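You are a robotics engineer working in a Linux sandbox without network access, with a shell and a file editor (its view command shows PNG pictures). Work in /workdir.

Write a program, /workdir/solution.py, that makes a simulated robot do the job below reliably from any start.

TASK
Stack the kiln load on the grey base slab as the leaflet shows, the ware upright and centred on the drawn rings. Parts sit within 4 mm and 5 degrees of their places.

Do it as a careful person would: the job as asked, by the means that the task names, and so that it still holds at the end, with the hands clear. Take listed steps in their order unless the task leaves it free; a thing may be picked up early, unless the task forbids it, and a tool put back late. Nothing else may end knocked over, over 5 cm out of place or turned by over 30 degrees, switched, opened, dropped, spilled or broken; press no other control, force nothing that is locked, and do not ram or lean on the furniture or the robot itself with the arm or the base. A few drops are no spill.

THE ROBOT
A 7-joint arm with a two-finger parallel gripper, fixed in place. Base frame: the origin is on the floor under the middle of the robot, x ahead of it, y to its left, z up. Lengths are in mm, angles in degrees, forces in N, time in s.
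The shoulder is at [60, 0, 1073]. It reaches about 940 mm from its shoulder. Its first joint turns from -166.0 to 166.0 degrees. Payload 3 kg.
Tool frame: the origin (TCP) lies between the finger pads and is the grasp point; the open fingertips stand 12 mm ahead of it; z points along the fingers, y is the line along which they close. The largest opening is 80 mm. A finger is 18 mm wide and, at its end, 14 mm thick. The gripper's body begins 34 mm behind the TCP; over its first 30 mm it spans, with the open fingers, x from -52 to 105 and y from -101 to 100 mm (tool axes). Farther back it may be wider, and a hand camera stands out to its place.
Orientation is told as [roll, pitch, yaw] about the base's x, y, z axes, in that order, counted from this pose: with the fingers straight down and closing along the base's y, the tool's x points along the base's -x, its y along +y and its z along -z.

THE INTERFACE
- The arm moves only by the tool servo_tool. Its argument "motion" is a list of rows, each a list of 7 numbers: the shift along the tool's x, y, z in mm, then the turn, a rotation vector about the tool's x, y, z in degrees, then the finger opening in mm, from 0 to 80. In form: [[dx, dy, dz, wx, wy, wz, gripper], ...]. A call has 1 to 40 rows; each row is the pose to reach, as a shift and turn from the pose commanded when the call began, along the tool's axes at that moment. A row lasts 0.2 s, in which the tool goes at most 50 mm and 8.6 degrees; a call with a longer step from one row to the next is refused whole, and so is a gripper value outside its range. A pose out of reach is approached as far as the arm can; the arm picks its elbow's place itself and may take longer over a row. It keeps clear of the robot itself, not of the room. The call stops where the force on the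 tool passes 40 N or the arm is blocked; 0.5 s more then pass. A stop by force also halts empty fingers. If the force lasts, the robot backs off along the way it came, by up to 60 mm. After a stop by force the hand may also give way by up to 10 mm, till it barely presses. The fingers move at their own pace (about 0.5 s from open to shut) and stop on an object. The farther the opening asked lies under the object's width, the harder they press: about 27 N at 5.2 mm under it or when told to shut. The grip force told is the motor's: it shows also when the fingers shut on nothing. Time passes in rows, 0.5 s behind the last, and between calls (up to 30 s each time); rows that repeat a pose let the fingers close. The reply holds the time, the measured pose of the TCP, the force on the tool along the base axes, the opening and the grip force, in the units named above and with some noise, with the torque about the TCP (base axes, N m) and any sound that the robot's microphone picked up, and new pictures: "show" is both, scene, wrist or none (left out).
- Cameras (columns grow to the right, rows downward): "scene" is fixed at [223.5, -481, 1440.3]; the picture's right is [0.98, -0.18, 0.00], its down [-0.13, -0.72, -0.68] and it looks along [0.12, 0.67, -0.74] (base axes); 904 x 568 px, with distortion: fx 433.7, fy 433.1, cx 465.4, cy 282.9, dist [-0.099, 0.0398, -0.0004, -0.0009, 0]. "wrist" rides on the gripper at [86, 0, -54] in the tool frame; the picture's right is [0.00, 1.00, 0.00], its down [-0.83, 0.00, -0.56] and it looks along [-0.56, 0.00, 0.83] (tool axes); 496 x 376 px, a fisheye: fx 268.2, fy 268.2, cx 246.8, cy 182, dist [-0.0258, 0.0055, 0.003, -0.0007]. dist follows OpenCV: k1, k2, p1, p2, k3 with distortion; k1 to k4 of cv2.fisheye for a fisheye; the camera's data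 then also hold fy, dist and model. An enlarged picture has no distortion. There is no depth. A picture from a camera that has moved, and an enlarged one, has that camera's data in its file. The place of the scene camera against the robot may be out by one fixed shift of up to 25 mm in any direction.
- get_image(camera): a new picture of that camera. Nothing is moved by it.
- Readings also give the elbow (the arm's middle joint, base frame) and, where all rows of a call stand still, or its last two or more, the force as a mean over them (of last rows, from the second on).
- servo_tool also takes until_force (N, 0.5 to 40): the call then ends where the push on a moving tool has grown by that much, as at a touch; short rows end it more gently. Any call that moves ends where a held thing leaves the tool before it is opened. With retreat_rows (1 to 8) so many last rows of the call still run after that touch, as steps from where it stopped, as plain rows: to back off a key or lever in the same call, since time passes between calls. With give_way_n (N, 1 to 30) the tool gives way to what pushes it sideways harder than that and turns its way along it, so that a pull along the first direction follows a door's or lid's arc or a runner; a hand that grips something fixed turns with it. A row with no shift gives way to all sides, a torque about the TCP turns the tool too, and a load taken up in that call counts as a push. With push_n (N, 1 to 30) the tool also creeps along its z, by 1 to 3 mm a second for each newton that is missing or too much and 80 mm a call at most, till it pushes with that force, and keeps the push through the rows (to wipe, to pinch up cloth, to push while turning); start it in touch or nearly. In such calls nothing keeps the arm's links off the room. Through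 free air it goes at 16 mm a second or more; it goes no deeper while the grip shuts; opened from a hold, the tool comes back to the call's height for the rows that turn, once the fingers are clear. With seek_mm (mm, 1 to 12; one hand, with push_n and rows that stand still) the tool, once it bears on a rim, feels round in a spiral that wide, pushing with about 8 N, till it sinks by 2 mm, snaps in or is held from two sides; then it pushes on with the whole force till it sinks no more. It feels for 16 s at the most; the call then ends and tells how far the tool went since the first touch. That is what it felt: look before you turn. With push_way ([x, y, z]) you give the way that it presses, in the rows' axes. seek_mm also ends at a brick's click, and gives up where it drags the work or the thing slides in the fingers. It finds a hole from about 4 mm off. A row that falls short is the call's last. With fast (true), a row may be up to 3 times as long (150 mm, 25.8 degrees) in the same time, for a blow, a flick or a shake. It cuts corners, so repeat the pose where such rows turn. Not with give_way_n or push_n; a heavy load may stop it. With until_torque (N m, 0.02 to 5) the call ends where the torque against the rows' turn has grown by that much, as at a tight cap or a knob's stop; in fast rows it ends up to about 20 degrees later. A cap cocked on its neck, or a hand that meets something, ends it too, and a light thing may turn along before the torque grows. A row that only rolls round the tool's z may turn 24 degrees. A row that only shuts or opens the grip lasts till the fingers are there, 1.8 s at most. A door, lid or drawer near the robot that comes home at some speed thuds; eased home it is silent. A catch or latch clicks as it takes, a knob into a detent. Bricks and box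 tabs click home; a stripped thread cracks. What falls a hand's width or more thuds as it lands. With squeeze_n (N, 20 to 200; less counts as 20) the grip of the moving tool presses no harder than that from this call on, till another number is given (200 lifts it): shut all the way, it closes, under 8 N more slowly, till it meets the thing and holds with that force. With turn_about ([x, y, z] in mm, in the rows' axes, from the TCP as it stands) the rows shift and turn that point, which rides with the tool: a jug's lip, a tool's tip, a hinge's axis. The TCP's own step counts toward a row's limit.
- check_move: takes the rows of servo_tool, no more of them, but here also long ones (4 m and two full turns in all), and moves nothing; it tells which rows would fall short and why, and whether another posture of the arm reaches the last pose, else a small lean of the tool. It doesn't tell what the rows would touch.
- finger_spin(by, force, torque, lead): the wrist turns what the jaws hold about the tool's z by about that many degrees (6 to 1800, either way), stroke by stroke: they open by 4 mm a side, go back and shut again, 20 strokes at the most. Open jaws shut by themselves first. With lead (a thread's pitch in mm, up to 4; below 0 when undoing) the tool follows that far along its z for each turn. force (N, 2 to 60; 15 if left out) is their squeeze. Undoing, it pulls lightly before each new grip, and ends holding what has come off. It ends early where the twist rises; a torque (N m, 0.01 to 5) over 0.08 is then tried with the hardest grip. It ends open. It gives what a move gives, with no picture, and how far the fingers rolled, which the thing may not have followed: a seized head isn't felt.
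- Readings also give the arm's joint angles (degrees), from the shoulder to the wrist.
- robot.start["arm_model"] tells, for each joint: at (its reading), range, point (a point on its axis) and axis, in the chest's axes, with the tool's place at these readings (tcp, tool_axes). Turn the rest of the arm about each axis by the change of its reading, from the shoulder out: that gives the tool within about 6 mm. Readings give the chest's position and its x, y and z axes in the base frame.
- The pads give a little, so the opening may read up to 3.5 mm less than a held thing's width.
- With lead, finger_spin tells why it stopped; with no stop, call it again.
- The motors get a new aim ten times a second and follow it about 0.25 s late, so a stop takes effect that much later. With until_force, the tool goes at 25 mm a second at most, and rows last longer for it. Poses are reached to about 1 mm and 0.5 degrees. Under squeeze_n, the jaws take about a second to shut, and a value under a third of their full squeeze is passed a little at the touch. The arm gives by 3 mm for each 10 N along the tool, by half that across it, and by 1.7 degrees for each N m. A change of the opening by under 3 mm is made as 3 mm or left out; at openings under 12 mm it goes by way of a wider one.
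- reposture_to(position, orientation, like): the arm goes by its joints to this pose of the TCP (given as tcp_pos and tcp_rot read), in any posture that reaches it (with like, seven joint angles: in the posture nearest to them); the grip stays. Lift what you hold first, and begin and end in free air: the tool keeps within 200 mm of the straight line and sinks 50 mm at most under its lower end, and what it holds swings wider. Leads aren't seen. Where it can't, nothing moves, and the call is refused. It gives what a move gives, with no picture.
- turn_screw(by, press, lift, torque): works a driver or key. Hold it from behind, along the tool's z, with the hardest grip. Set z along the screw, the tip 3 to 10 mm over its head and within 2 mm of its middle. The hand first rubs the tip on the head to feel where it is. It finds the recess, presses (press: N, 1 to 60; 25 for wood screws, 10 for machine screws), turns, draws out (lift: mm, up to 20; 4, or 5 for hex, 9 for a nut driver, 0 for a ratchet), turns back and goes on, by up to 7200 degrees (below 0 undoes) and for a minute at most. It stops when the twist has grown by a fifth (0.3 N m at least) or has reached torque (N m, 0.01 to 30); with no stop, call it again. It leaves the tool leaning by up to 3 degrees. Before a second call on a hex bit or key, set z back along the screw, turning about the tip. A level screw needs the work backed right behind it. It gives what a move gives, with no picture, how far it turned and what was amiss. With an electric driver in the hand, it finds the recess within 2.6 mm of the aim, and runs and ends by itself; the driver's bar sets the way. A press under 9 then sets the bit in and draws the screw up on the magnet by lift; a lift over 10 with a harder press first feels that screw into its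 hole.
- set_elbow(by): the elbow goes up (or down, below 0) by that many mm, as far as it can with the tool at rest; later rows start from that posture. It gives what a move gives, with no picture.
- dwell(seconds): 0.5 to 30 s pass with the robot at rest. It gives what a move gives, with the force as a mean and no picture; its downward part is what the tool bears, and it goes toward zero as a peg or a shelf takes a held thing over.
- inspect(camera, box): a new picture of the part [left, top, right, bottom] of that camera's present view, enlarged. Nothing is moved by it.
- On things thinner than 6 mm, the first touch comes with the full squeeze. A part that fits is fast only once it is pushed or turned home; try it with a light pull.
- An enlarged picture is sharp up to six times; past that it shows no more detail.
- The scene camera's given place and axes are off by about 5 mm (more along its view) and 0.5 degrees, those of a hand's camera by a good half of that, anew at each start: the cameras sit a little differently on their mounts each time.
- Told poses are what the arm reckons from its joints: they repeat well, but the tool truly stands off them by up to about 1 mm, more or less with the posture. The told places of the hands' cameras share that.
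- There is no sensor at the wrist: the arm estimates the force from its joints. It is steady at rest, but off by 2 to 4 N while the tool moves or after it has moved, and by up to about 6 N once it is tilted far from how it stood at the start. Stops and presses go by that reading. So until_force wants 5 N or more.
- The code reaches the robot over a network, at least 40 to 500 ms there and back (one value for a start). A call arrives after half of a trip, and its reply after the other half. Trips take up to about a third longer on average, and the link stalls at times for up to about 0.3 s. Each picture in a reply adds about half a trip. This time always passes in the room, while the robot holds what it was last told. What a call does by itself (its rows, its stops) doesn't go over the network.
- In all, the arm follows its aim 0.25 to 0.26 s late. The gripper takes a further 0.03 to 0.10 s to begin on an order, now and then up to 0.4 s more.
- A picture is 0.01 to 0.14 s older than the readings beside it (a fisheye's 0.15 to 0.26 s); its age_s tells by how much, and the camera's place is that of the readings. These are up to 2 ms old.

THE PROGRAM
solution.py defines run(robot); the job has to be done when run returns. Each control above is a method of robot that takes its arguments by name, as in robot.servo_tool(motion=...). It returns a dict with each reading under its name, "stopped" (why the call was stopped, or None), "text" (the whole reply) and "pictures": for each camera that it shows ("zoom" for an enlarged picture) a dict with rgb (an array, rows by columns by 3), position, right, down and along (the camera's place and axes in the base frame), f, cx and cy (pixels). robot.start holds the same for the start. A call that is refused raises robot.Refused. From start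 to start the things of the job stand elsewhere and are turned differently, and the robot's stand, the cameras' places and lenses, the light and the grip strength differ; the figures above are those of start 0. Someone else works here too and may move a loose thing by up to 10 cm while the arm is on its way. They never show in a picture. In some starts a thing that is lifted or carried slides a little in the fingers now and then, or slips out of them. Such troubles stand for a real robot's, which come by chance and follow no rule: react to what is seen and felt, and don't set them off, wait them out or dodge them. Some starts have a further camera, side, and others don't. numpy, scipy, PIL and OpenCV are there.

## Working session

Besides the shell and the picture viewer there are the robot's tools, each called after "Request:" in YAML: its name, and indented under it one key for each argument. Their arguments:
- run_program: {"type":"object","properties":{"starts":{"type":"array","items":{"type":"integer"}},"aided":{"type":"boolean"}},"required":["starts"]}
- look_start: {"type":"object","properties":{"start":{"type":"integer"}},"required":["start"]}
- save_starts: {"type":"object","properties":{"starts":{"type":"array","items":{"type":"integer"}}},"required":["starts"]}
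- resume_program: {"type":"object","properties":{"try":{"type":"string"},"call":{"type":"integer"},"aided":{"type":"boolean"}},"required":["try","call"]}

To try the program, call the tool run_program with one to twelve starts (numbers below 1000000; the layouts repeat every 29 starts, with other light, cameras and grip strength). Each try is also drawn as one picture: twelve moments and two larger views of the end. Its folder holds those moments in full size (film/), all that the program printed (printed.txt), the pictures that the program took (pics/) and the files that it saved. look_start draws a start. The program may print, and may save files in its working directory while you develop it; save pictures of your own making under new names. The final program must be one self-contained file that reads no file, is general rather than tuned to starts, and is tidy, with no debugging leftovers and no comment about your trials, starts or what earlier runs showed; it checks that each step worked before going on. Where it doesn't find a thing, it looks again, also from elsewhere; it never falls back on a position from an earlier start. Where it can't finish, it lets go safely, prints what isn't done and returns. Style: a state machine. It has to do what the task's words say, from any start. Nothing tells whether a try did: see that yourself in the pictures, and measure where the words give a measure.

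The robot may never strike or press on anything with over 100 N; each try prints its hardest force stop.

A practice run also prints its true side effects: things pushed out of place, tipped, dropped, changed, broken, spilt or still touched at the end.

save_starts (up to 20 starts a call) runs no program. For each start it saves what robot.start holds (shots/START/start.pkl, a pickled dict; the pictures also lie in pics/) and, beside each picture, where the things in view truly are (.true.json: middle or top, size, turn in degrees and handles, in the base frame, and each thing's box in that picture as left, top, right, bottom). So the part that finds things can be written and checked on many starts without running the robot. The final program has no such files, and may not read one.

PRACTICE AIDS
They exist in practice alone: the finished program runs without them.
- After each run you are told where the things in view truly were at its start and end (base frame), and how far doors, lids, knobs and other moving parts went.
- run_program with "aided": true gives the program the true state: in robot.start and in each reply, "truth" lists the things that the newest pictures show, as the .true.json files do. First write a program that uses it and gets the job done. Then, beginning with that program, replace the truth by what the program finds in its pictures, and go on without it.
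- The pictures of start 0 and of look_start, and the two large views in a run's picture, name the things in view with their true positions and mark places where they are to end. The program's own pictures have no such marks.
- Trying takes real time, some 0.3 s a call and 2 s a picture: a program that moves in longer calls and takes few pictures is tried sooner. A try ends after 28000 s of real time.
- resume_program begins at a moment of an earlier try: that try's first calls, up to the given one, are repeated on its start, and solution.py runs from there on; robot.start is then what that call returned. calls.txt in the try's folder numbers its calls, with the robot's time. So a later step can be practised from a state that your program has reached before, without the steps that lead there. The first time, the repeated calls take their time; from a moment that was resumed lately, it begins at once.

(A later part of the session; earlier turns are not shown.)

```bash
cd /workdir; cat src/a_geometry.py src/b_parts.py src/b_steps.py
```

```text
import contextlib
import functools
import heapq
import itertools
from collections import Counter
from dataclasses import dataclass

import cv2
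import numpy as np
from scipy import ndimage
from scipy.optimize import least_squares
from scipy.spatial import ConvexHull
from scipy.spatial.transform import Rotation

# ---------------------------------------------------------------- geometry
# Poses are 4x4 matrices, lengths are mm, angles are degrees.

UP = np.array([0.0, 0.0, 1.0])
inv = np.linalg.inv
norm = np.linalg.norm


def shift(x=0.0, y=0.0, z=0.0):
    pose = np.eye(4)
    pose[:3, 3] = x, y, z
    return pose


def turn(x=0.0, y=0.0, z=0.0):
    """The pose of a rotation vector."""
    pose = np.eye(4)
    pose[:3, :3] = Rotation.from_rotvec([x, y, z], degrees=True).as_matrix()
    return pose


def turn_vector(pose):
    return Rotation.from_matrix(pose[..., :3, :3]).as_rotvec(degrees=True)


def apply(pose, points):
    return np.asarray(points) @ np.swapaxes(pose[..., :3, :3], -1, -2) + pose[..., None, :3, 3]


def spot(pose, point):
    return pose[..., :3, :3] @ np.asarray(point, float) + pose[..., :3, 3]


def unit(vectors):
    return vectors / np.maximum(norm(vectors, axis=-1, keepdims=True), 1e-9)


def angle(a, b):
    return np.degrees(np.arccos(np.clip(np.sum(unit(a) * unit(b), -1), -1, 1)))


def wrap(degrees):
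    return (degrees + 180) % 360 - 180


def heading(pose):
    return np.degrees(np.arctan2(pose[1, 0], pose[0, 0]))


def tilt(pose):
    return angle(pose[..., :3, 2], UP)


def swing(a, b):
    """The shortest rotation vector that takes direction a to direction b."""
    return unit(np.cross(a, b)) * angle(a, b)


def nudged(pose, step, about):
    """The pose, turned by step[3:] about a point and shifted by step[:3]."""
    return shift(*(about + step[:3])) @ turn(*step[3:]) @ shift(*-about) @ pose


def difference(a, b, shape=None):
    """The distance and the angle between two poses; a round part's spin about its axis does not count."""
    if shape and not shape.has_front:
        return norm(a[:3, 3] - b[:3, 3]), angle(a[:3, 2], b[:3, 2])
    return norm(a[:3, 3] - b[:3, 3]), norm(turn_vector(inv(a) @ b))


def grid(*axes):
    return np.stack(np.meshgrid(*axes, indexing="ij"), -1).reshape(-1, len(axes)).astype(float)


def circle(x, y, z, radius, count):
    """Points of a level circle and their tangents."""
    a = np.arange(count) * 2 * np.pi / count
    radial = np.stack([np.cos(a), np.sin(a), 0 * a], 1)
    return radial * radius + [x, y, z], np.cross(UP, radial)


def line(start, end, spacing):
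    """Points along a line, short of its ends, and their tangents."""
    start, end = np.array(start, float), np.array(end, float)
    count = max(1, int(round(norm(end - start) / spacing)))
    share = (np.arange(count)[:, None] + 0.5) / count
    return start + share * (end - start), np.tile(unit(end - start), (count, 1))


def joined(curves):
    return tuple(np.concatenate(part) for part in zip(*curves))


# ---------------------------------------------------------------- solids


class Block:
    """A box between two corners, or the upright cylinder within that box."""

    def __init__(self, low, high, frame=np.eye(4), cylinder=False):
        low, high = np.minimum(low, high), np.maximum(low, high)
        self.pose = frame @ shift(*(low + high) / 2)
        self.half = (high - low) / 2
        self.radius = norm(self.half)
        self.cylinder = cylinder

    def at(self, pose):
        return Block(-self.half, self.half, pose @ self.pose, self.cylinder)

    def distance(self, points):
        """Signed distance of points from the surface."""
        local = (points - self.pose[:3, 3]) @ self.pose[:3, :3]
        x, y, z = (np.abs(local[..., k]) for k in range(3))
        if self.cylinder:
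            x = np.hypot(x, y)
            y = np.full_like(x, -1e3)
        x, y, z = x - self.half[0], y - self.half[1], z - self.half[2]
        outside = np.sqrt(np.maximum(x, 0) ** 2 + np.maximum(y, 0) ** 2 + np.maximum(z, 0) ** 2)
        return outside + np.minimum(np.maximum(np.maximum(x, y), z), 0)

    def hides(self, eye, points):
        """Which of the points lie behind the block, seen from the eye."""
        start = spot(inv(self.pose), eye)
        ray = (points - eye) @ self.pose[:3, :3] + 1e-9
        a, b = (-self.half - start) / ray, (self.half - start) / ray
        enter, leave = np.minimum(a, b).max(1), np.maximum(a, b).min(1)
        if self.cylinder:
            speed = (ray[:, :2] ** 2).sum(1)
            nearest = -(ray[:, :2] @ start[:2]) / speed
            inside = nearest ** 2 - (start[:2] @ start[:2] - self.half[0] ** 2) / speed
            span = np.sqrt(np.maximum(inside, 0))
            enter, leave = np.maximum(enter, nearest - span), np.minimum(leave, nearest + span)
        return (enter < leave) & (enter < 0.995) & (leave > 0)

    def edges(self, spacing):
        steps = [np.linspace(-h, h, int(np.ceil(2 * h / spacing)) + 1) for h in self.half]
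        points = grid(*steps)
        return apply(self.pose, points[np.isclose(np.abs(points), self.half).sum(1) >= 2])


def cylinder(radius, low, high, x=0.0, y=0.0):
    return Block([x - radius, y - radius, low], [x + radius, y + radius, high], cylinder=True)


# ---------------------------------------------------------------- the parts


class Turned:
    """A round part. Its origin is the middle of its foot.

    profile: (radius, height) from the middle of the foot round the outside and back to the axis
    creases: the corners of the profile that show as lines
    holds:   (height of the pads' touch, how far that lies ahead of the TCP, width), the best first
    bulk:    (radius, from, to) of the cylinders that enclose it
    """

    has_front = False
    azimuths = np.arange(0, 360, 10)
    finger_room = 13
    lead_in = 13  # from this height above its seat on, it meets a peg or a rim

    def __init__(self, name, profile, creases, holds, bulk, fragile=True):
        self.name, self.creases, self.fragile = name, creases, fragile
        self.holds = [(UP * height, depth, width) for height, depth, width in holds]
        self.profile = np.array(profile, float)
        self.along = unit(np.diff(self.profile, axis=0))
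        self.outward = self.along[:, ::-1] * [1, -1]
        self.blocks = [cylinder(*each) for each in bulk]
        self.radius, self.height = self.profile[:, 0].max(), max(each[2] for each in bulk)
        self.middle = UP * self.height / 2
        self.section = np.zeros((1000, 320), np.uint8)
        cv2.fillPoly(self.section, [np.int32(self.profile * 10)], 1)
        self.section = cv2.erode(self.section, np.ones((7, 7)))
        outside = self.profile[1:self.profile[:, 1].argmax() + 1]
        rows = np.vstack([line(a, b, 6)[0] for a, b in zip(outside, outside[1:])] + [outside[[0, -1]]])
        self.skin = np.vstack([circle(0, 0, z, r, int(r * 0.7) + 4)[0] for r, z in rows])
        self.core = ((self.skin - self.middle) * 0.75 + self.middle)[::3]
        self.plain = self

    def lines(self, eye):
        """Points and tangents of the outline and of the creases that face the eye."""
        radial, tangents = circle(0, 0, 0, 1, 48)
        facing = (self.outward[:, :1] * (radial @ eye - self.profile[:-1, :1])
                  + self.outward[:, 1:] * (eye[2] - self.profile[:-1, 1:])) > 0
        curves = []
        for k, (r, z) in enumerate(self.profile[1:-1], 1):
            shown = facing[k - 1] | facing[k] if k in self.creases else facing[k - 1] ^ facing[k]
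            shown[1::2] &= r > 9
            curves.append((radial[shown] * r + UP * z, tangents[shown]))
        for (out, up), low, high in zip(self.outward, self.profile, self.profile[1:]):
            grazing = (out * low[0] + up * (low[1] - eye[2])) / max(out * norm(eye[:2]), 1e-9)
            if out > 0 and abs(grazing) < 1:
                for side in np.arctan2(eye[1], eye[0]) + np.arccos(grazing) * np.array([-1, 1]):
                    ray = np.array([np.cos(side), np.sin(side), 0])
                    curves.append(line(ray * low[0] + UP * low[1], ray * high[0] + UP * high[1], 2.5))
        return joined(curves)

    def contour(self, eye):
        """The lines that the part itself does not hide: points, tangents, and which are drawn."""
        points, tangents = self.lines(eye)
        rays = points[:, None] + unit(eye - points)[:, None] * np.arange(1.0, 60, 1.5)[:, None]
        r = np.clip(np.hypot(rays[..., 0], rays[..., 1]) * 10, 0, 319).astype(int)
        z = np.clip(rays[..., 2] * 10, 0, 999).astype(int)
        free = ~self.section[z, r].any(1)
        return points[free], tangents[free], np.zeros(free.sum(), bool)


class ConePack(Turned):
    """A round pad with a pink, a white and a blue cone in a row along its x."""

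    has_front = True
    FOOT = np.array([[-4.4, 2.6, 15], [0.5, -5.0, 15], [5.6, 2.6, 15]])
    TIP = np.array([[3.6, 0.3, 50], [4.7, -1.5, 50], [5.8, 0.3, 50]])
    ROW = np.array([[-11.0, 0, 0], [0, 0, 0], [11, 0, 0]])

    def __init__(self):
        profile = [(0, 0), (20.8, 0), (20.6, 12.4), (19, 15), (0, 15)]
        super().__init__("cone pack", profile, [], [(10.5, 8.5, 41.5), (11.5, 9, 41.5)], [(21, 0, 15), (14, 15, 50)])
        self.plain = Turned(self.name, profile, [], [], [(21, 0, 50)])
        self.ribs = joined([line(a + step, b + step, 5) for step in self.ROW for a, b in zip(self.FOOT, self.TIP)])
        self.cones = line(self.FOOT.mean(0), self.TIP.mean(0), 3)[0][1:-2] + self.ROW[:, None]
        self.faces = np.array([ConvexHull(np.vstack([self.FOOT, self.TIP]) + step).equations for step in self.ROW])
        self.core = np.vstack([circle(0, 0, z, 16, 14)[0] for z in (4, 11)])
        self.skin = np.vstack([self.skin, self.ribs[0], self.TIP.mean(0) + self.ROW])

    def lines(self, eye):
        points, tangents = joined([super().lines(eye), self.ribs])
        heights = self.faces[..., :3] @ points.T + self.faces[..., 3:] + 0.2
        slopes = self.faces[..., :3] @ (eye - points).T + 1e-9
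        enter = np.where(slopes < 0, -heights / slopes, 0).max(1)
        leave = np.where(slopes > 0, -heights / slopes, 1).min(1)
        free = (enter > leave).all(0)
        return points[free], tangents[free]


RINGS = {"left": (-63.0, 42.0), "right": (63.0, 42.0), "front": (0.0, -47.0)}
PEGS = {"back": (0.0, 56.0), "left": (-75.0, -56.0), "right": (75.0, -56.0)}
RING_RADIUS = 23.55
PEG_HEIGHT = 10.0
SLOT_MIDDLES = np.array([[-29.0, 0, 0], [29.0, 0, 0]])


class Plate:
    """The slab or a shelf. Its origin is the middle of its top, x to the right, y to the back."""

    has_front = True
    fragile = False
    middle = np.zeros(3)
    # By the bridge between the slots, or between a slot and the end of the shelf.
    holds = [(np.array([x, 0, -5.5]), 6, width) for x, width in ((0, 34), (-68, 54), (68, 54))]
    azimuths = np.array([90, 270])
    finger_room = 9
    lead_in = 24

    def __init__(self, name, length, depth, thickness, slotted):
        self.name, self.thickness = name, thickness
        self.radius = np.hypot(length, depth) / 2
        self.blocks = [Block([-length / 2, -depth / 2, -thickness], [length / 2, depth / 2, 0])]
        self.skin = self.blocks[0].edges(12)
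        self.core = grid([-60, -50, 0, 50, 60], [-12, -6, 6], [0])
        rings = [circle(x, y, 0, RING_RADIUS, 48) for x, y in RINGS.values()]
        cuts = self.rectangle(0, length, depth, 2) if slotted else []
        if slotted:
            cuts += [circle(x, y, 0, 7.3, 16) for x, y in PEGS.values()]
            cuts += [side for x in SLOT_MIDDLES[:, 0] for side in self.rectangle(x, 24, 40, 4)]
        self.points, self.tangents = joined(rings + cuts)
        self.drawn = np.arange(len(self.points)) < 48 * len(rings)

    @staticmethod
    def rectangle(x, length, depth, corner):
        a, b = length / 2, depth / 2
        return ([line([x - a + corner, y, 0], [x + a - corner, y, 0], 5) for y in (-b, b)]
                + [line([x + side, corner - b, 0], [x + side, b - corner, 0], 5) for side in (-a, a)])

    def contour(self, eye):
        return self.points, self.tangents, self.drawn


def prop(name, body):
    return Turned(name, [(0, 0), (12.5, 0), (12.5, body - 1), (11.7, body - 0.2), (6, body - 0.2),
                         (6, body + 17.2), (4.1, body + 19.8), (0, body + 19.8)], [2, 6],
                  [(body - 10, 3, 25), (body - 20, 7, 25), (body + 10, 6, 12)],
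                  [(12.5, 0, body), (6, body, body + 20)], fragile=False)


SLAB = Plate("base slab", 200, 160, 22, slotted=False)
SHELF = Plate("shelf", 190, 150, 11, slotted=True)
SHORT_PROP = prop("short prop", 50)
TALL_PROP = prop("tall prop", 75)
POT = Turned("pot", [(0, 0), (13.5, 0), (18.4, 4), (22, 9), (23.7, 14), (24, 19), (23.3, 24), (21.5, 29),
                     (18.8, 33.3), (17.5, 34.2), (16.1, 33.5), (20, 20), (12, 5), (0, 5)], [10],
             [(18, 3, 48), (18, 7, 48)], [(23, 0, 34)])
SAUCER = Turned("saucer", [(0, 0), (22.6, 0), (24, 2), (24, 11.8), (22, 12.6), (19.5, 11.8), (19.5, 4),
                           (0, 4)], [3, 5, 6], [(7, 7.5, 48), (8, 8.5, 48), (9.5, 9.5, 48)], [(24, 0, 13)])
BEAKER = Turned("beaker", [(0, 0), (16.8, 0), (17.3, 4), (18.9, 18), (21.2, 32), (22.1, 46), (22.6, 57.5),
                           (19.6, 57.5), (14, 4), (0, 4)], [6, 7], [(46, 3, 45), (48, 7, 45), (34, 7, 43)],
                [(19.5, 0, 25), (22.5, 25, 58)])
BOWL = Turned("bowl", [(0, 0), (17.4, 0), (21.8, 5), (25.3, 10), (26.8, 16), (27.7, 23.6), (25, 23.6),
                       (23, 13), (16, 4), (0, 4)], [5, 6], [(18, 3, 55), (19, 7, 55)], [(27.5, 0, 24)])
CONE_PACK = ConePack()


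class Thing:
    """A part in the room."""

    def __init__(self, shape, colour, pose):
        self.shape, self.colour, self.pose = shape, colour, pose
        self.kind = shape, colour

    @property
    def middle(self):
        return spot(self.pose, self.shape.middle)

    @property
    def blocks(self):
        return [block.at(self.pose) for block in self.shape.blocks]


# ---------------------------------------------------------------- the hand

FINGERTIP = 12
CAMERA_MOUNT = shift(86, 0, -53.5) @ turn(y=-34.2) @ turn(z=90)
HAND_BODY = [Block(low, high) for low, high in (
    ([-21, -102, -50], [21, 102, -34]), ([-26, -103, -70], [26, 103, -50]),
    ([-32, -104, -125], [32, 104, -70]), ([-53, -17, -86], [-20, 17, -44]))]
HAND_REST = [Block(low, high) for low, high in (
    ([72, -16, -90], [110, 16, -48]), ([25, -9, -105], [80, 9, -70]), ([-60, -60, -290], [60, 60, -125]))]


def fingers(opening):
    """The two pads first, then the shanks behind them."""
    steps = ((9, 0, 14, -6, 12), (10, 3, 21, -20, -6), (10.5, 6, 27, -34, -20))
    return [Block([-x, side * (opening / 2 + inner), back], [x, side * (opening / 2 + outer), front])
            for x, inner, outer, back, front in steps for side in (-1, 1)]


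@functools.cache
def hand(opening):
    """The blocks of the whole hand, and points on them."""
    blocks = fingers(opening) + HAND_BODY + HAND_REST
    return blocks, np.vstack([block.edges(6 if k < 2 else 25) for k, block in enumerate(blocks)])


# ---------------------------------------------------------------- the leaflet


@dataclass(eq=False)
class Step:
    """One part of the load: its place in the slab's frame, and the steps whose parts carry it."""
    name: str
    shape: object
    colour: str
    place: np.ndarray
    rests_on: tuple = ()
    tries: int = 0

    @property
    def kind(self):
        return self.shape, self.colour


def leaflet():
    """The steps in the leaflet's order. Within one picture, the low cone pack goes in before the beakers."""
    def step(where, shape, colour, xy, height, rests_on=()):
        return Step(f"{where} {shape.name}", shape, colour, shift(*xy, height), tuple(rests_on))

    short = [step(where, SHORT_PROP, "buff", xy, 0) for where, xy in PEGS.items()]
    pots = [step(colour, POT, colour, RINGS[where], 0)
            for where, colour in (("left", "blue"), ("right", "green"), ("front", "yellow"))]
    lower = step("lower", SHELF, "grey", (0, 0), 61, short)
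    tall = [step(where, TALL_PROP, "buff", xy, 61, [under]) for (where, xy), under in zip(PEGS.items(), short)]
    saucers = [step(where, SAUCER, "terracotta", RINGS[where], 61, [lower]) for where in ("left", "right")]
    beakers = [step(colour, BEAKER, colour, under.place[:2, 3], 65, [under])
               for colour, under in zip(("green", "blue"), saucers)]
    cones = step("front", CONE_PACK, "clay", RINGS["front"], 61, [lower])
    upper = step("upper", SHELF, "grey", (0, 0), 147, tall)
    bowl = step("yellow", BOWL, "yellow", RINGS["front"], 147, [upper])
    return [*short, *pots, lower, *tall, *saucers, cones, *beakers, upper, bowl]
```

```bash
cd /workdir; cat src/c_vision.py src/d_finding.py
```

```text
# ---------------------------------------------------------------- pictures

# From log colours to lightness, redness and yellowness.
OPPONENT = np.array([[1 / 3, 1 / 3, 1 / 3], [1, -1, 0], [0.5, 0.5, -1]], np.float32)
EDGE_WEIGHTS = np.array([1, 2.2, 1.6], np.float32)
FAINT_EDGE = 0.022
# Redness and yellowness of each surface against the grey of the slab, in light and in shade.
PAINTS = {"blue": ((-0.04, -0.22), (-0.12, -0.6)), "green": ((-0.07, 0.2), (-0.18, 0.75)),
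          "yellow": ((0.05, 0.38), (0.2, 0.9)), "terracotta": ((0.3, 0.4), (0.52, 0.65)),
          "buff": ((0.02, 0.11), (0.16, 0.42)), "clay": ((0.09, 0.11), (0.14, 0.2)),
          "wood": ((0.16, 0.24), (0.28, 0.52)), "grey": ((-0.1, -0.14), (0.03, 0.03))}


def sample(image, pixels):
    flat = np.float32(pixels.reshape(-1, 2))
    padded = np.zeros((len(flat) // 1024 + 1, 1024, 2), np.float32)
    padded.reshape(-1, 2)[:len(flat)] = flat
    values = cv2.remap(image, padded, None, cv2.INTER_LINEAR, borderMode=cv2.BORDER_REPLICATE)
    return values.reshape(-1, *image.shape[2:])[:len(flat)].reshape(pixels.shape[:-1] + image.shape[2:])


def project(lens, camera, points):
    """Pixels of points for a plain or a fisheye lens."""
    local = (points - camera[:3, 3]) @ camera[:3, :3]
    if lens.get("model") == "fisheye":
        off_axis = np.hypot(local[..., 0], local[..., 1]) + 1e-9
        theta = np.minimum(np.arctan2(off_axis, local[..., 2]), 1.6)
        scale = theta * np.polyval([*lens["dist"][::-1], 1], theta ** 2) / off_axis
    else:
        scale = 1 / np.maximum(local[..., 2], 1e-3)
    return local[..., :2] * scale[..., None] * [lens["f"], lens.get("fy", lens["f"])] + [lens["cx"], lens["cy"]]


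class View:
    """A picture of the hand camera, with the pose and the opening of the hand that took it."""

    def __init__(self, picture, tool, opening, mount, grey):
        self.lens = {key: value for key, value in picture.items() if key != "rgb"}
        self.tool, self.grey = tool, grey
        self.camera = tool @ mount
        self.eye = self.camera[:3, 3]
        self.size = np.array(picture["rgb"].shape[1::-1])
        self.hand = [block.at(tool) for block in fingers(opening) + HAND_BODY[:1]]
        self.colours = cv2.GaussianBlur(np.log(picture["rgb"].astype(np.float32) + 10) @ OPPONENT.T, (0, 0), 0.8)
        dy, dx = np.gradient(self.colours * EDGE_WEIGHTS, axis=(0, 1))
        xx, yy, xy = (dx * dx).sum(2), (dy * dy).sum(2), (dx * dy).sum(2)
        self.grain = np.dstack([xx - yy, 2 * xy]) / (xx + yy + FAINT_EDGE ** 2)[..., None]

    def paints(self):
        """For each paint, a picture of how likely it is that a pixel shows it."""
        tint, likeness = self.colours[..., 1:] - self.grey, {}
        for paint, ends in PAINTS.items():
            lit, shaded = np.float32(ends)
            share = np.clip((tint - lit) @ (shaded - lit) / np.square(shaded - lit).sum(), 0, 1)
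            likeness[paint] = 1 / (np.square(tint - lit - share[..., None] * (shaded - lit)).sum(2) + 0.03 ** 2)
        best = np.max(list(likeness.values()), 0)
        return {paint: like / best for paint, like in likeness.items()}

    def project(self, points):
        return project(self.lens, self.camera, points)

    def pixels_per_mm(self, point):
        return self.lens["f"] / norm(point - self.eye)

    def sees(self, points, screens=()):
        pixels = self.project(points)
        seen = ((pixels > 3) & (pixels < self.size - 4)).all(1)
        if self.lens.get("model") == "fisheye":
            seen &= norm(pixels - self.size / 2, axis=1) < 0.55 * self.size[0]
        if seen.any():
            blocks, middle = (*self.hand, *screens), points.mean(0)
            ray, places = middle - self.eye, np.array([block.pose[:3, 3] for block in blocks]) - self.eye
            aside = norm(places - np.clip(places @ ray / (ray @ ray), 0, 1)[:, None] * ray, axis=1)
            for block, gap in zip(blocks, aside - norm(points - middle, axis=1).max()):
                if gap < block.radius:
                    seen &= ~block.hides(self.eye, points)
        return seen

    def shows_well(self, points, screens):
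        return self.pixels_per_mm(points.mean(0)) > 0.75 and self.sees(points, screens).mean() > 0.9

    def trace(self, shape, pose, screens=()):
        """The visible contour of a part: points, their pixels, normals in the picture, which are drawn."""
        points, tangents, drawn = shape.contour(spot(inv(pose), self.eye))
        points, tangents = apply(pose, points), tangents @ pose[:3, :3].T
        seen = self.sees(points, screens)
        points, tangents = points[seen], tangents[seen]
        pixels = self.project(points)
        along = unit(self.project(points + 0.1 * tangents) - pixels)
        return points, pixels, along[:, ::-1] * [1, -1], drawn[seen]

    def nearest_edges(self, pixels, normals, drawn, reach):
        """How far along each normal an edge or a drawn line lies, and how clear it is (0 to 1)."""
        steps = np.arange(-np.ceil(reach) - 2.5, np.ceil(reach) + 2.6, 0.5)
        cut = sample(self.colours, pixels[:, None] + steps[:, None] * normals[:, None]) * EDGE_WEIGHTS
        edge = norm(cut[:, 6:-2] - cut[:, 2:-6], axis=2) / 2
        ridge = (cut[:, :-8] + cut[:, 8:] - 2 * cut[:, 4:-4]) @ [0.25, -0.15, 0]
        strength = np.where(drawn[:, None], np.maximum(ridge, 0), edge)
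        steps = steps[4:-4]
        before, here, after = strength[:, :-2], strength[:, 1:-1], strength[:, 2:]
        merit = np.sqrt(here) * (here >= before) * (here > after) * np.exp(-0.5 * (steps[1:-1] / reach) ** 2)
        best = np.arange(len(pixels)), merit.argmax(1)
        before, here, after = before[best], here[best], after[best]
        fine = 0.25 * (before - after) / np.minimum(before - 2 * here + after, -1e-6)
        clear = (merit[best] > 0) * here ** 2 / (here ** 2 + FAINT_EDGE ** 2)
        return steps[1:-1][best[1]] + np.clip(fine, -0.25, 0.25), clear


# ---------------------------------------------------------------- fitting models to pictures

# How far a fit may stray from its first guess: shifts, then turns.
FREE = (20, 20, 20, 20, 20, 20)
LEVEL = (20, 20, 0.5, 0.1, 0.1, 20)
SHAKY = (4, 4, 4, 8, 8, 8)
IN_FINGERS = (3, 0.5, 3, 1, 10, 10)
NO_OFFSET = np.zeros((1, 3))


def edge_match(shape, pose, views, screens=(), offsets=NO_OFFSET):
    """How well the contour lies on edges (1 at best), for each offset of the pose."""
    total, count = np.zeros(len(offsets)), 0
    for view in views:
        points, _, normals, _ = view.trace(shape, pose, screens)
        doubled = np.stack([normals[:, 0] ** 2 - normals[:, 1] ** 2, 2 * normals.prod(1)], 1)
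        total += (sample(view.grain, view.project(points + offsets[:, None])) * doubled).sum((1, 2))
        count += len(points)
    return total / max(count, 30)


def paint_match(shape, paint, pose, views, screens=(), offsets=NO_OFFSET):
    """How much of the part shows its paint (1 at best), for each offset of the pose."""
    total, count, core = np.zeros(len(offsets)), 0, apply(pose, shape.core)
    for view in views:
        points = core[view.sees(core, screens)]
        total += sample(view.paints[paint], view.project(points + offsets[:, None])).sum(1)
        count += len(points)
    return total / max(count, len(core) / 4)


def refine(shape, pose, views, reaches=(3, 2, 1.2, 0.8), spread=FREE, frame=np.eye(4), screens=()):
    """Pull the contour onto the edges that lie within each reach in turn; spread is in frame's axes."""
    axes = np.kron(np.eye(2), frame[:3, :3])
    stiffness = axes @ np.diag(1 / np.square(spread)) @ axes.T
    strayed = np.zeros(6)
    for reach in reaches:
        middle = spot(pose, shape.middle)
        rows, gaps, weights = [], [], []
        for view in views:
            points, pixels, normals, drawn = view.trace(shape, pose, screens)
            scale = view.pixels_per_mm(middle)
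            gap, clear = view.nearest_edges(pixels, normals, drawn, max(reach * scale, 1.5))
            slope = ((view.project(points[:, None] + 0.1 * np.eye(3)) - pixels[:, None])
                     * normals[:, None]).sum(2) * 10
            rows.append(np.hstack([slope, np.radians(np.cross(points - middle, slope))]) / scale)
            gaps.append(gap / scale)
            weights.append(clear * min(1.0, scale / 2) ** 2)
        rows, gaps, weights = np.vstack(rows), np.concatenate(gaps), np.concatenate(weights)
        step = np.zeros(6)
        for _ in range(4):
            trust = weights / (1 + ((gaps - rows @ step) / (0.45 * reach)) ** 2)
            step = np.linalg.solve(rows.T * trust @ rows + stiffness,
                                   rows.T * trust @ gaps - stiffness @ strayed)
        pose, strayed = nudged(pose, step, middle), strayed + step
    return pose


def ring_votes(view, height):
    """A plan of the level plane at this height that is bright at the middles of drawn rings."""
    ray = view.camera[:3, :3] @ [*(view.size / 2 - [view.lens["cx"], view.lens["cy"]]) / view.lens["f"], 1]
    corner = view.eye + ray * (height - view.eye[2]) / ray[2] - [340, 340, 0]
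    cells = corner + grid(np.arange(0, 680, 1.5), np.arange(0, 680, 1.5), [0])
    side = int(np.sqrt(len(cells)))
    pixels = view.project(cells)
    plan = sample(view.colours, pixels).reshape(side, side, 3) @ np.float32([-1, 1.5, 0])
    ridges = np.clip(plan - cv2.medianBlur(plan, 5), -0.03, 0.06)
    ridges *= ((pixels > 0) & (pixels < view.size - 1)).all(1).reshape(side, side)
    radius = norm(grid(np.arange(-19, 20), np.arange(-19, 20)), axis=1).reshape(39, 39) * 1.5 - RING_RADIUS
    band, surround = np.exp(-0.5 * radius ** 2), np.exp(-0.5 * (radius / 2.5) ** 2)
    return cv2.filter2D(ridges, -1, np.float32(band / band.sum() - surround / surround.sum())), corner


def find_plates(view, heights):
    """The slab and the shelves in a view, by their three rings, as (shape, pose)."""
    pattern = np.array(list(RINGS.values()))
    guesses = []
    for height in heights:
        votes, corner = ring_votes(view, height)
        peaks = np.argwhere((votes == ndimage.maximum_filter(votes, 13)) & (votes > 0.002))
        peaks = peaks[np.argsort(-votes[tuple(peaks.T)])[:14]]
        for picks in itertools.permutations(peaks, 3):
            rings = corner[:2] + 1.5 * np.array(picks)
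            if abs(norm(rings[1] - rings[0]) - norm(pattern[1] - pattern[0])) < 4:
                pose = turn(z=np.degrees(np.arctan2(*(rings[1] - rings[0])[::-1])))
                pose[:3, 3] = *(rings - pattern @ pose[:2, :2].T).mean(0), height
                if np.abs(pattern @ pose[:2, :2].T + pose[:2, 3] - rings).max() < 3:
                    guesses.append((min(votes[tuple(pick)] for pick in picks), pose))
    plates = []
    for _, pose in sorted(guesses, key=lambda guess: -guess[0]):
        if all(norm(pose[:2, 3] - other[:2, 3]) > 100 for _, other in plates):
            pose = refine(SLAB, pose, [view], (3, 2, 1.5), (20, 20, 20, 0.1, 0.1, 20))
            if rings_seen(pose, [view]) > 0.4:
                slots, bridge = (sample(view.colours, view.project(apply(pose, points)))[:, 0]
                                 for points in (SLOT_MIDDLES, SLAB.core))
                plates.append((SHELF if slots.max() < np.median(bridge) - 0.3 else SLAB, pose))
    return plates


def rings_seen(pose, views, screens=()):
    """The share of a plate's rings that shows where the pose puts it."""
    found = []
    for view in views:
        _, pixels, normals, drawn = view.trace(SLAB, pose, screens)
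        near = max(0.8, 0.7 * view.pixels_per_mm(pose[:3, 3]))
        gap, clear = view.nearest_edges(pixels, normals, drawn, 3 * near)
        found += list((np.abs(gap) < near) & (clear > 0.15))
    return np.sum(found) / max(len(found), 40)


def calibrate(views, slab):
    """The slab's pose and the camera's mount that agree best with views from several sides."""
    slabs = [slab] * len(views)
    for reaches in ((5, 3, 2), (1.5, 0.8)):
        slabs = [refine(SLAB, pose, [view], reaches, (20, 20, 20, 0.3, 0.3, 20)) for pose, view in zip(slabs, views)]
    sights = []
    for pose, view in zip(slabs, views):
        if rings_seen(pose, [view]) > 0.4:
            points, pixels, normals, drawn = view.trace(SLAB, pose)
            gap, clear = view.nearest_edges(pixels, normals, drawn, 2)
            sights.append((view, apply(inv(pose), points), pixels + gap[:, None] * normals, normals * clear[:, None]))
    if len(sights) < 3:
        return None

    def unpack(x):
        return shift(*x[:3]) @ slab @ turn(z=x[3]), CAMERA_MOUNT @ shift(*x[4:7]) @ turn(*x[7:])

    def misfit(x):
        pose, mount = unpack(x)
        gaps = [((project(view.lens, view.tool @ mount, apply(pose, points)) - pixels) * normals).sum(1)
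                for view, points, pixels, normals in sights]
        return np.concatenate(gaps + [np.tile(x[4:] / [3, 3, 3, 0.5, 0.5, 0.5], 30)])

    return unpack(least_squares(misfit, np.zeros(10), loss="soft_l1").x)


# ---------------------------------------------------------------- finding loose parts

UPRIGHT = [np.eye(4)]
LEANING = [turn(z=toward) @ turn(y=lean) for lean in (22, 42) for toward in range(0, 360, 45)]
FALLEN = [turn(z=toward) @ turn(y=90) for toward in range(0, 360, 15)] + [turn(y=180)]
TILE = 24
CERTAIN, CONFIRMED, LIKELY, FAINT = 1.62, 1.45, 1.28, 1.0


def floor_height(floors, points):
    """The height of the highest floor under each point."""
    heights = np.full(points.shape[:-1], min(floor.pose[2, 3] + floor.half[2] for floor in floors))
    for floor in floors:
        local = np.abs((points[..., :2] - floor.pose[:2, 3]) @ floor.pose[:2, :2])
        over = (local[..., 0] < floor.half[0]) & (local[..., 1] < floor.half[1])
        heights = np.where(over, np.maximum(heights, floor.pose[2, 3] + floor.half[2]), heights)
    return heights


def cone_contrast(poses, views, screens):
    """For poses of the cone pack, how clearly the pink cone is redder than the blue one; 1 at best."""
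    contrasts = [np.zeros(len(poses))]
    for view in views:
        if view.sees(apply(poses[0], CONE_PACK.cones[1]), screens).all():
            pink, blue = (sample(view.colours, view.project(apply(poses, cone))).mean(1) for cone in CONE_PACK.cones[::2])
            contrasts.append(np.clip((pink - blue) @ [0, 2.5, 1.5], -1, 1))
    return np.sum(contrasts, 0) / max(len(contrasts) - 1, 1)


def match(shape, paint, pose, views, screens=()):
    """How well contour and paint agree with the pictures; 2 at best."""
    painted = paint_match(shape, paint, pose, views, screens)[0]
    if shape is CONE_PACK:
        painted = 0.5 * painted + 0.6 * cone_contrast(pose[None], views, screens)[0]
    return edge_match(shape, pose, views, screens)[0] + painted


def face_front(pose, views, screens=()):
    """The cone pack's pose, turned about its axis so that the cones stand as pictured."""
    poses = pose @ np.array([turn(z=a) for a in range(0, 360, 6)])
    contrast = cone_contrast(poses, views, screens)
    likeliest = np.argsort(-contrast)[:12]
    return poses[max(likeliest, key=lambda k: contrast[k] / 3 + edge_match(CONE_PACK, poses[k], views, screens)[0])]


def painted_tiles(views, paints, cells, screens):
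    """For each paint, the middles of the tiles in which the views agree that it shows."""
    seen = np.array([view.sees(cells, screens) for view in views])
    pixels = [view.project(cells) for view in views]
    for paint in paints:
        shown = np.array([sample(cv2.blur(view.paints[paint], (7, 7)), each) for view, each in zip(views, pixels)])
        hits = cells[(shown * seen).sum(0) > 0.65 * np.maximum(seen.sum(0), 1)]
        yield paint, np.unique(np.round(hits[:, :2] / TILE), axis=0) * TILE


def best_in_tile(shape, paint, tile, attitude, views, floors):
    """The score and the pose of the part's likeliest resting place within a tile."""
    pose = shift(*tile) @ attitude @ shift(*-(shape.middle if tilt(attitude) > 60 else UP * 8))
    hull = apply(pose, shape.skin[::2])
    for step in (8, 2):
        offsets = grid(*[np.arange(-TILE / 2, TILE / 2 + 1, step)] * 2, [0])
        offsets[:, 2] = (floor_height(floors, hull + offsets[:, None]) - hull[:, 2]).max(1)
        base, offsets = shift(*offsets.mean(0)) @ pose, offsets - offsets.mean(0)
        scores = paint_match(shape, paint, base, views, (), offsets)
        if scores.max() < 0.6:
            return 0, pose
    scores += edge_match(shape.plain, base, views, (), offsets)
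    return scores.max(), shift(*offsets[scores.argmax()]) @ base


def doubt(shape, pose, floors):
    """How unlikely a pose is: parts mostly stand upright, and they neither float nor sink in."""
    hull = apply(pose, shape.skin)
    return tilt(pose) / 900 + max(abs((hull[:, 2] - floor_height(floors, hull)).min()) - 3, 0) / 30


def has_room(shape, pose, blocks):
    core = apply(pose, shape.core)
    return all((block.distance(core) < -1).mean() < 0.15 for block in blocks)


def settled(pose, floors, within=9):
    """A nearly upright pose made quite upright, and set on the floor if it is just at it."""
    if tilt(pose) > within:
        return pose
    pose = nudged(pose, np.r_[0, 0, 0, swing(pose[:3, 2], UP)], spot(pose, UP * 15))
    gap = pose[2, 3] - floor_height(floors, pose[:3, 3])
    return shift(z=-gap) @ pose if abs(gap) < 2 else pose


def measure(thing, views, earlier_views, screens, floors):
    """A known thing's pose by new views, and how well they show it there."""
    fits = []
    for reaches, spread, handicap in (((3, 2, 1.2, 0.8), LEVEL if tilt(thing.pose) < 0.1 else SHAKY, 0),
                                      ((6, 4, 2.5, 1.2, 0.8), SHAKY, 0.12)):
        pose = refine(thing.shape, thing.pose, [*views, *earlier_views], reaches, spread, screens=screens)
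        fits.append((match(thing.shape, thing.colour, pose, views, screens) - handicap, settled(pose, floors, 3.5)))
    return max(fits, key=lambda fit: fit[0])


def find_loose(views, wanted, cells, floors, screens, thorough):
    """Things of the wanted (shape, paint) kinds near the cells, as (score, thing), the likeliest first.

    Only a thorough search takes in fallen things."""
    guesses = []
    cells = cells * [1, 1, 0] + UP * (floor_height(floors, cells) + 9)[:, None]
    for paint, tiles in painted_tiles(views, {paint for _, paint in wanted}, cells, screens):
        for tile in tiles:
            ground = np.array([*tile, floor_height(floors, tile)])
            watching = [view for view in views if view.sees(ground + UP * [[0], [30]]).any()]
            at_edge = np.ptp(floor_height(floors, circle(*ground, TILE, 8)[0])) > 0
            attitudes = UPRIGHT + LEANING * bool(thorough or at_edge) + FALLEN * thorough
            for shape, attitude in itertools.product({kind for kind, colour in wanted if colour == paint}, attitudes):
                score, pose = best_in_tile(shape, paint, tile, attitude, watching, floors)
                if score > 1 and has_room(shape, pose, screens):
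                    guesses.append((score - tilt(pose) / 900, shape, paint, pose))
    tried, fits = [], []
    for _, shape, paint, pose in sorted(guesses, key=lambda guess: -guess[0]):
        middle = spot(pose, shape.middle)
        if sum(kind is shape and norm(other - middle) < 30 for kind, other in tried) < 5:
            tried.append((shape, middle))
            pose = refine(shape.plain, pose, views, (5, 3, 2, 1.2), screens=screens)
            if shape is CONE_PACK:
                pose = face_front(pose, views, screens)
            pose = refine(shape, pose, views, (2, 1.2, 0.8), screens=screens)
            fits.append((match(shape, paint, pose, views, screens) - doubt(shape, pose, floors),
                         Thing(shape, paint, pose)))
    wanted, taken = list(wanted), list(screens)
    for score, thing in sorted(fits, key=lambda fit: -fit[0]):
        if score > LIKELY and thing.kind in wanted and has_room(thing.shape, thing.pose, taken):
            wanted.remove(thing.kind)
            taken += thing.blocks
            yield score, thing
```

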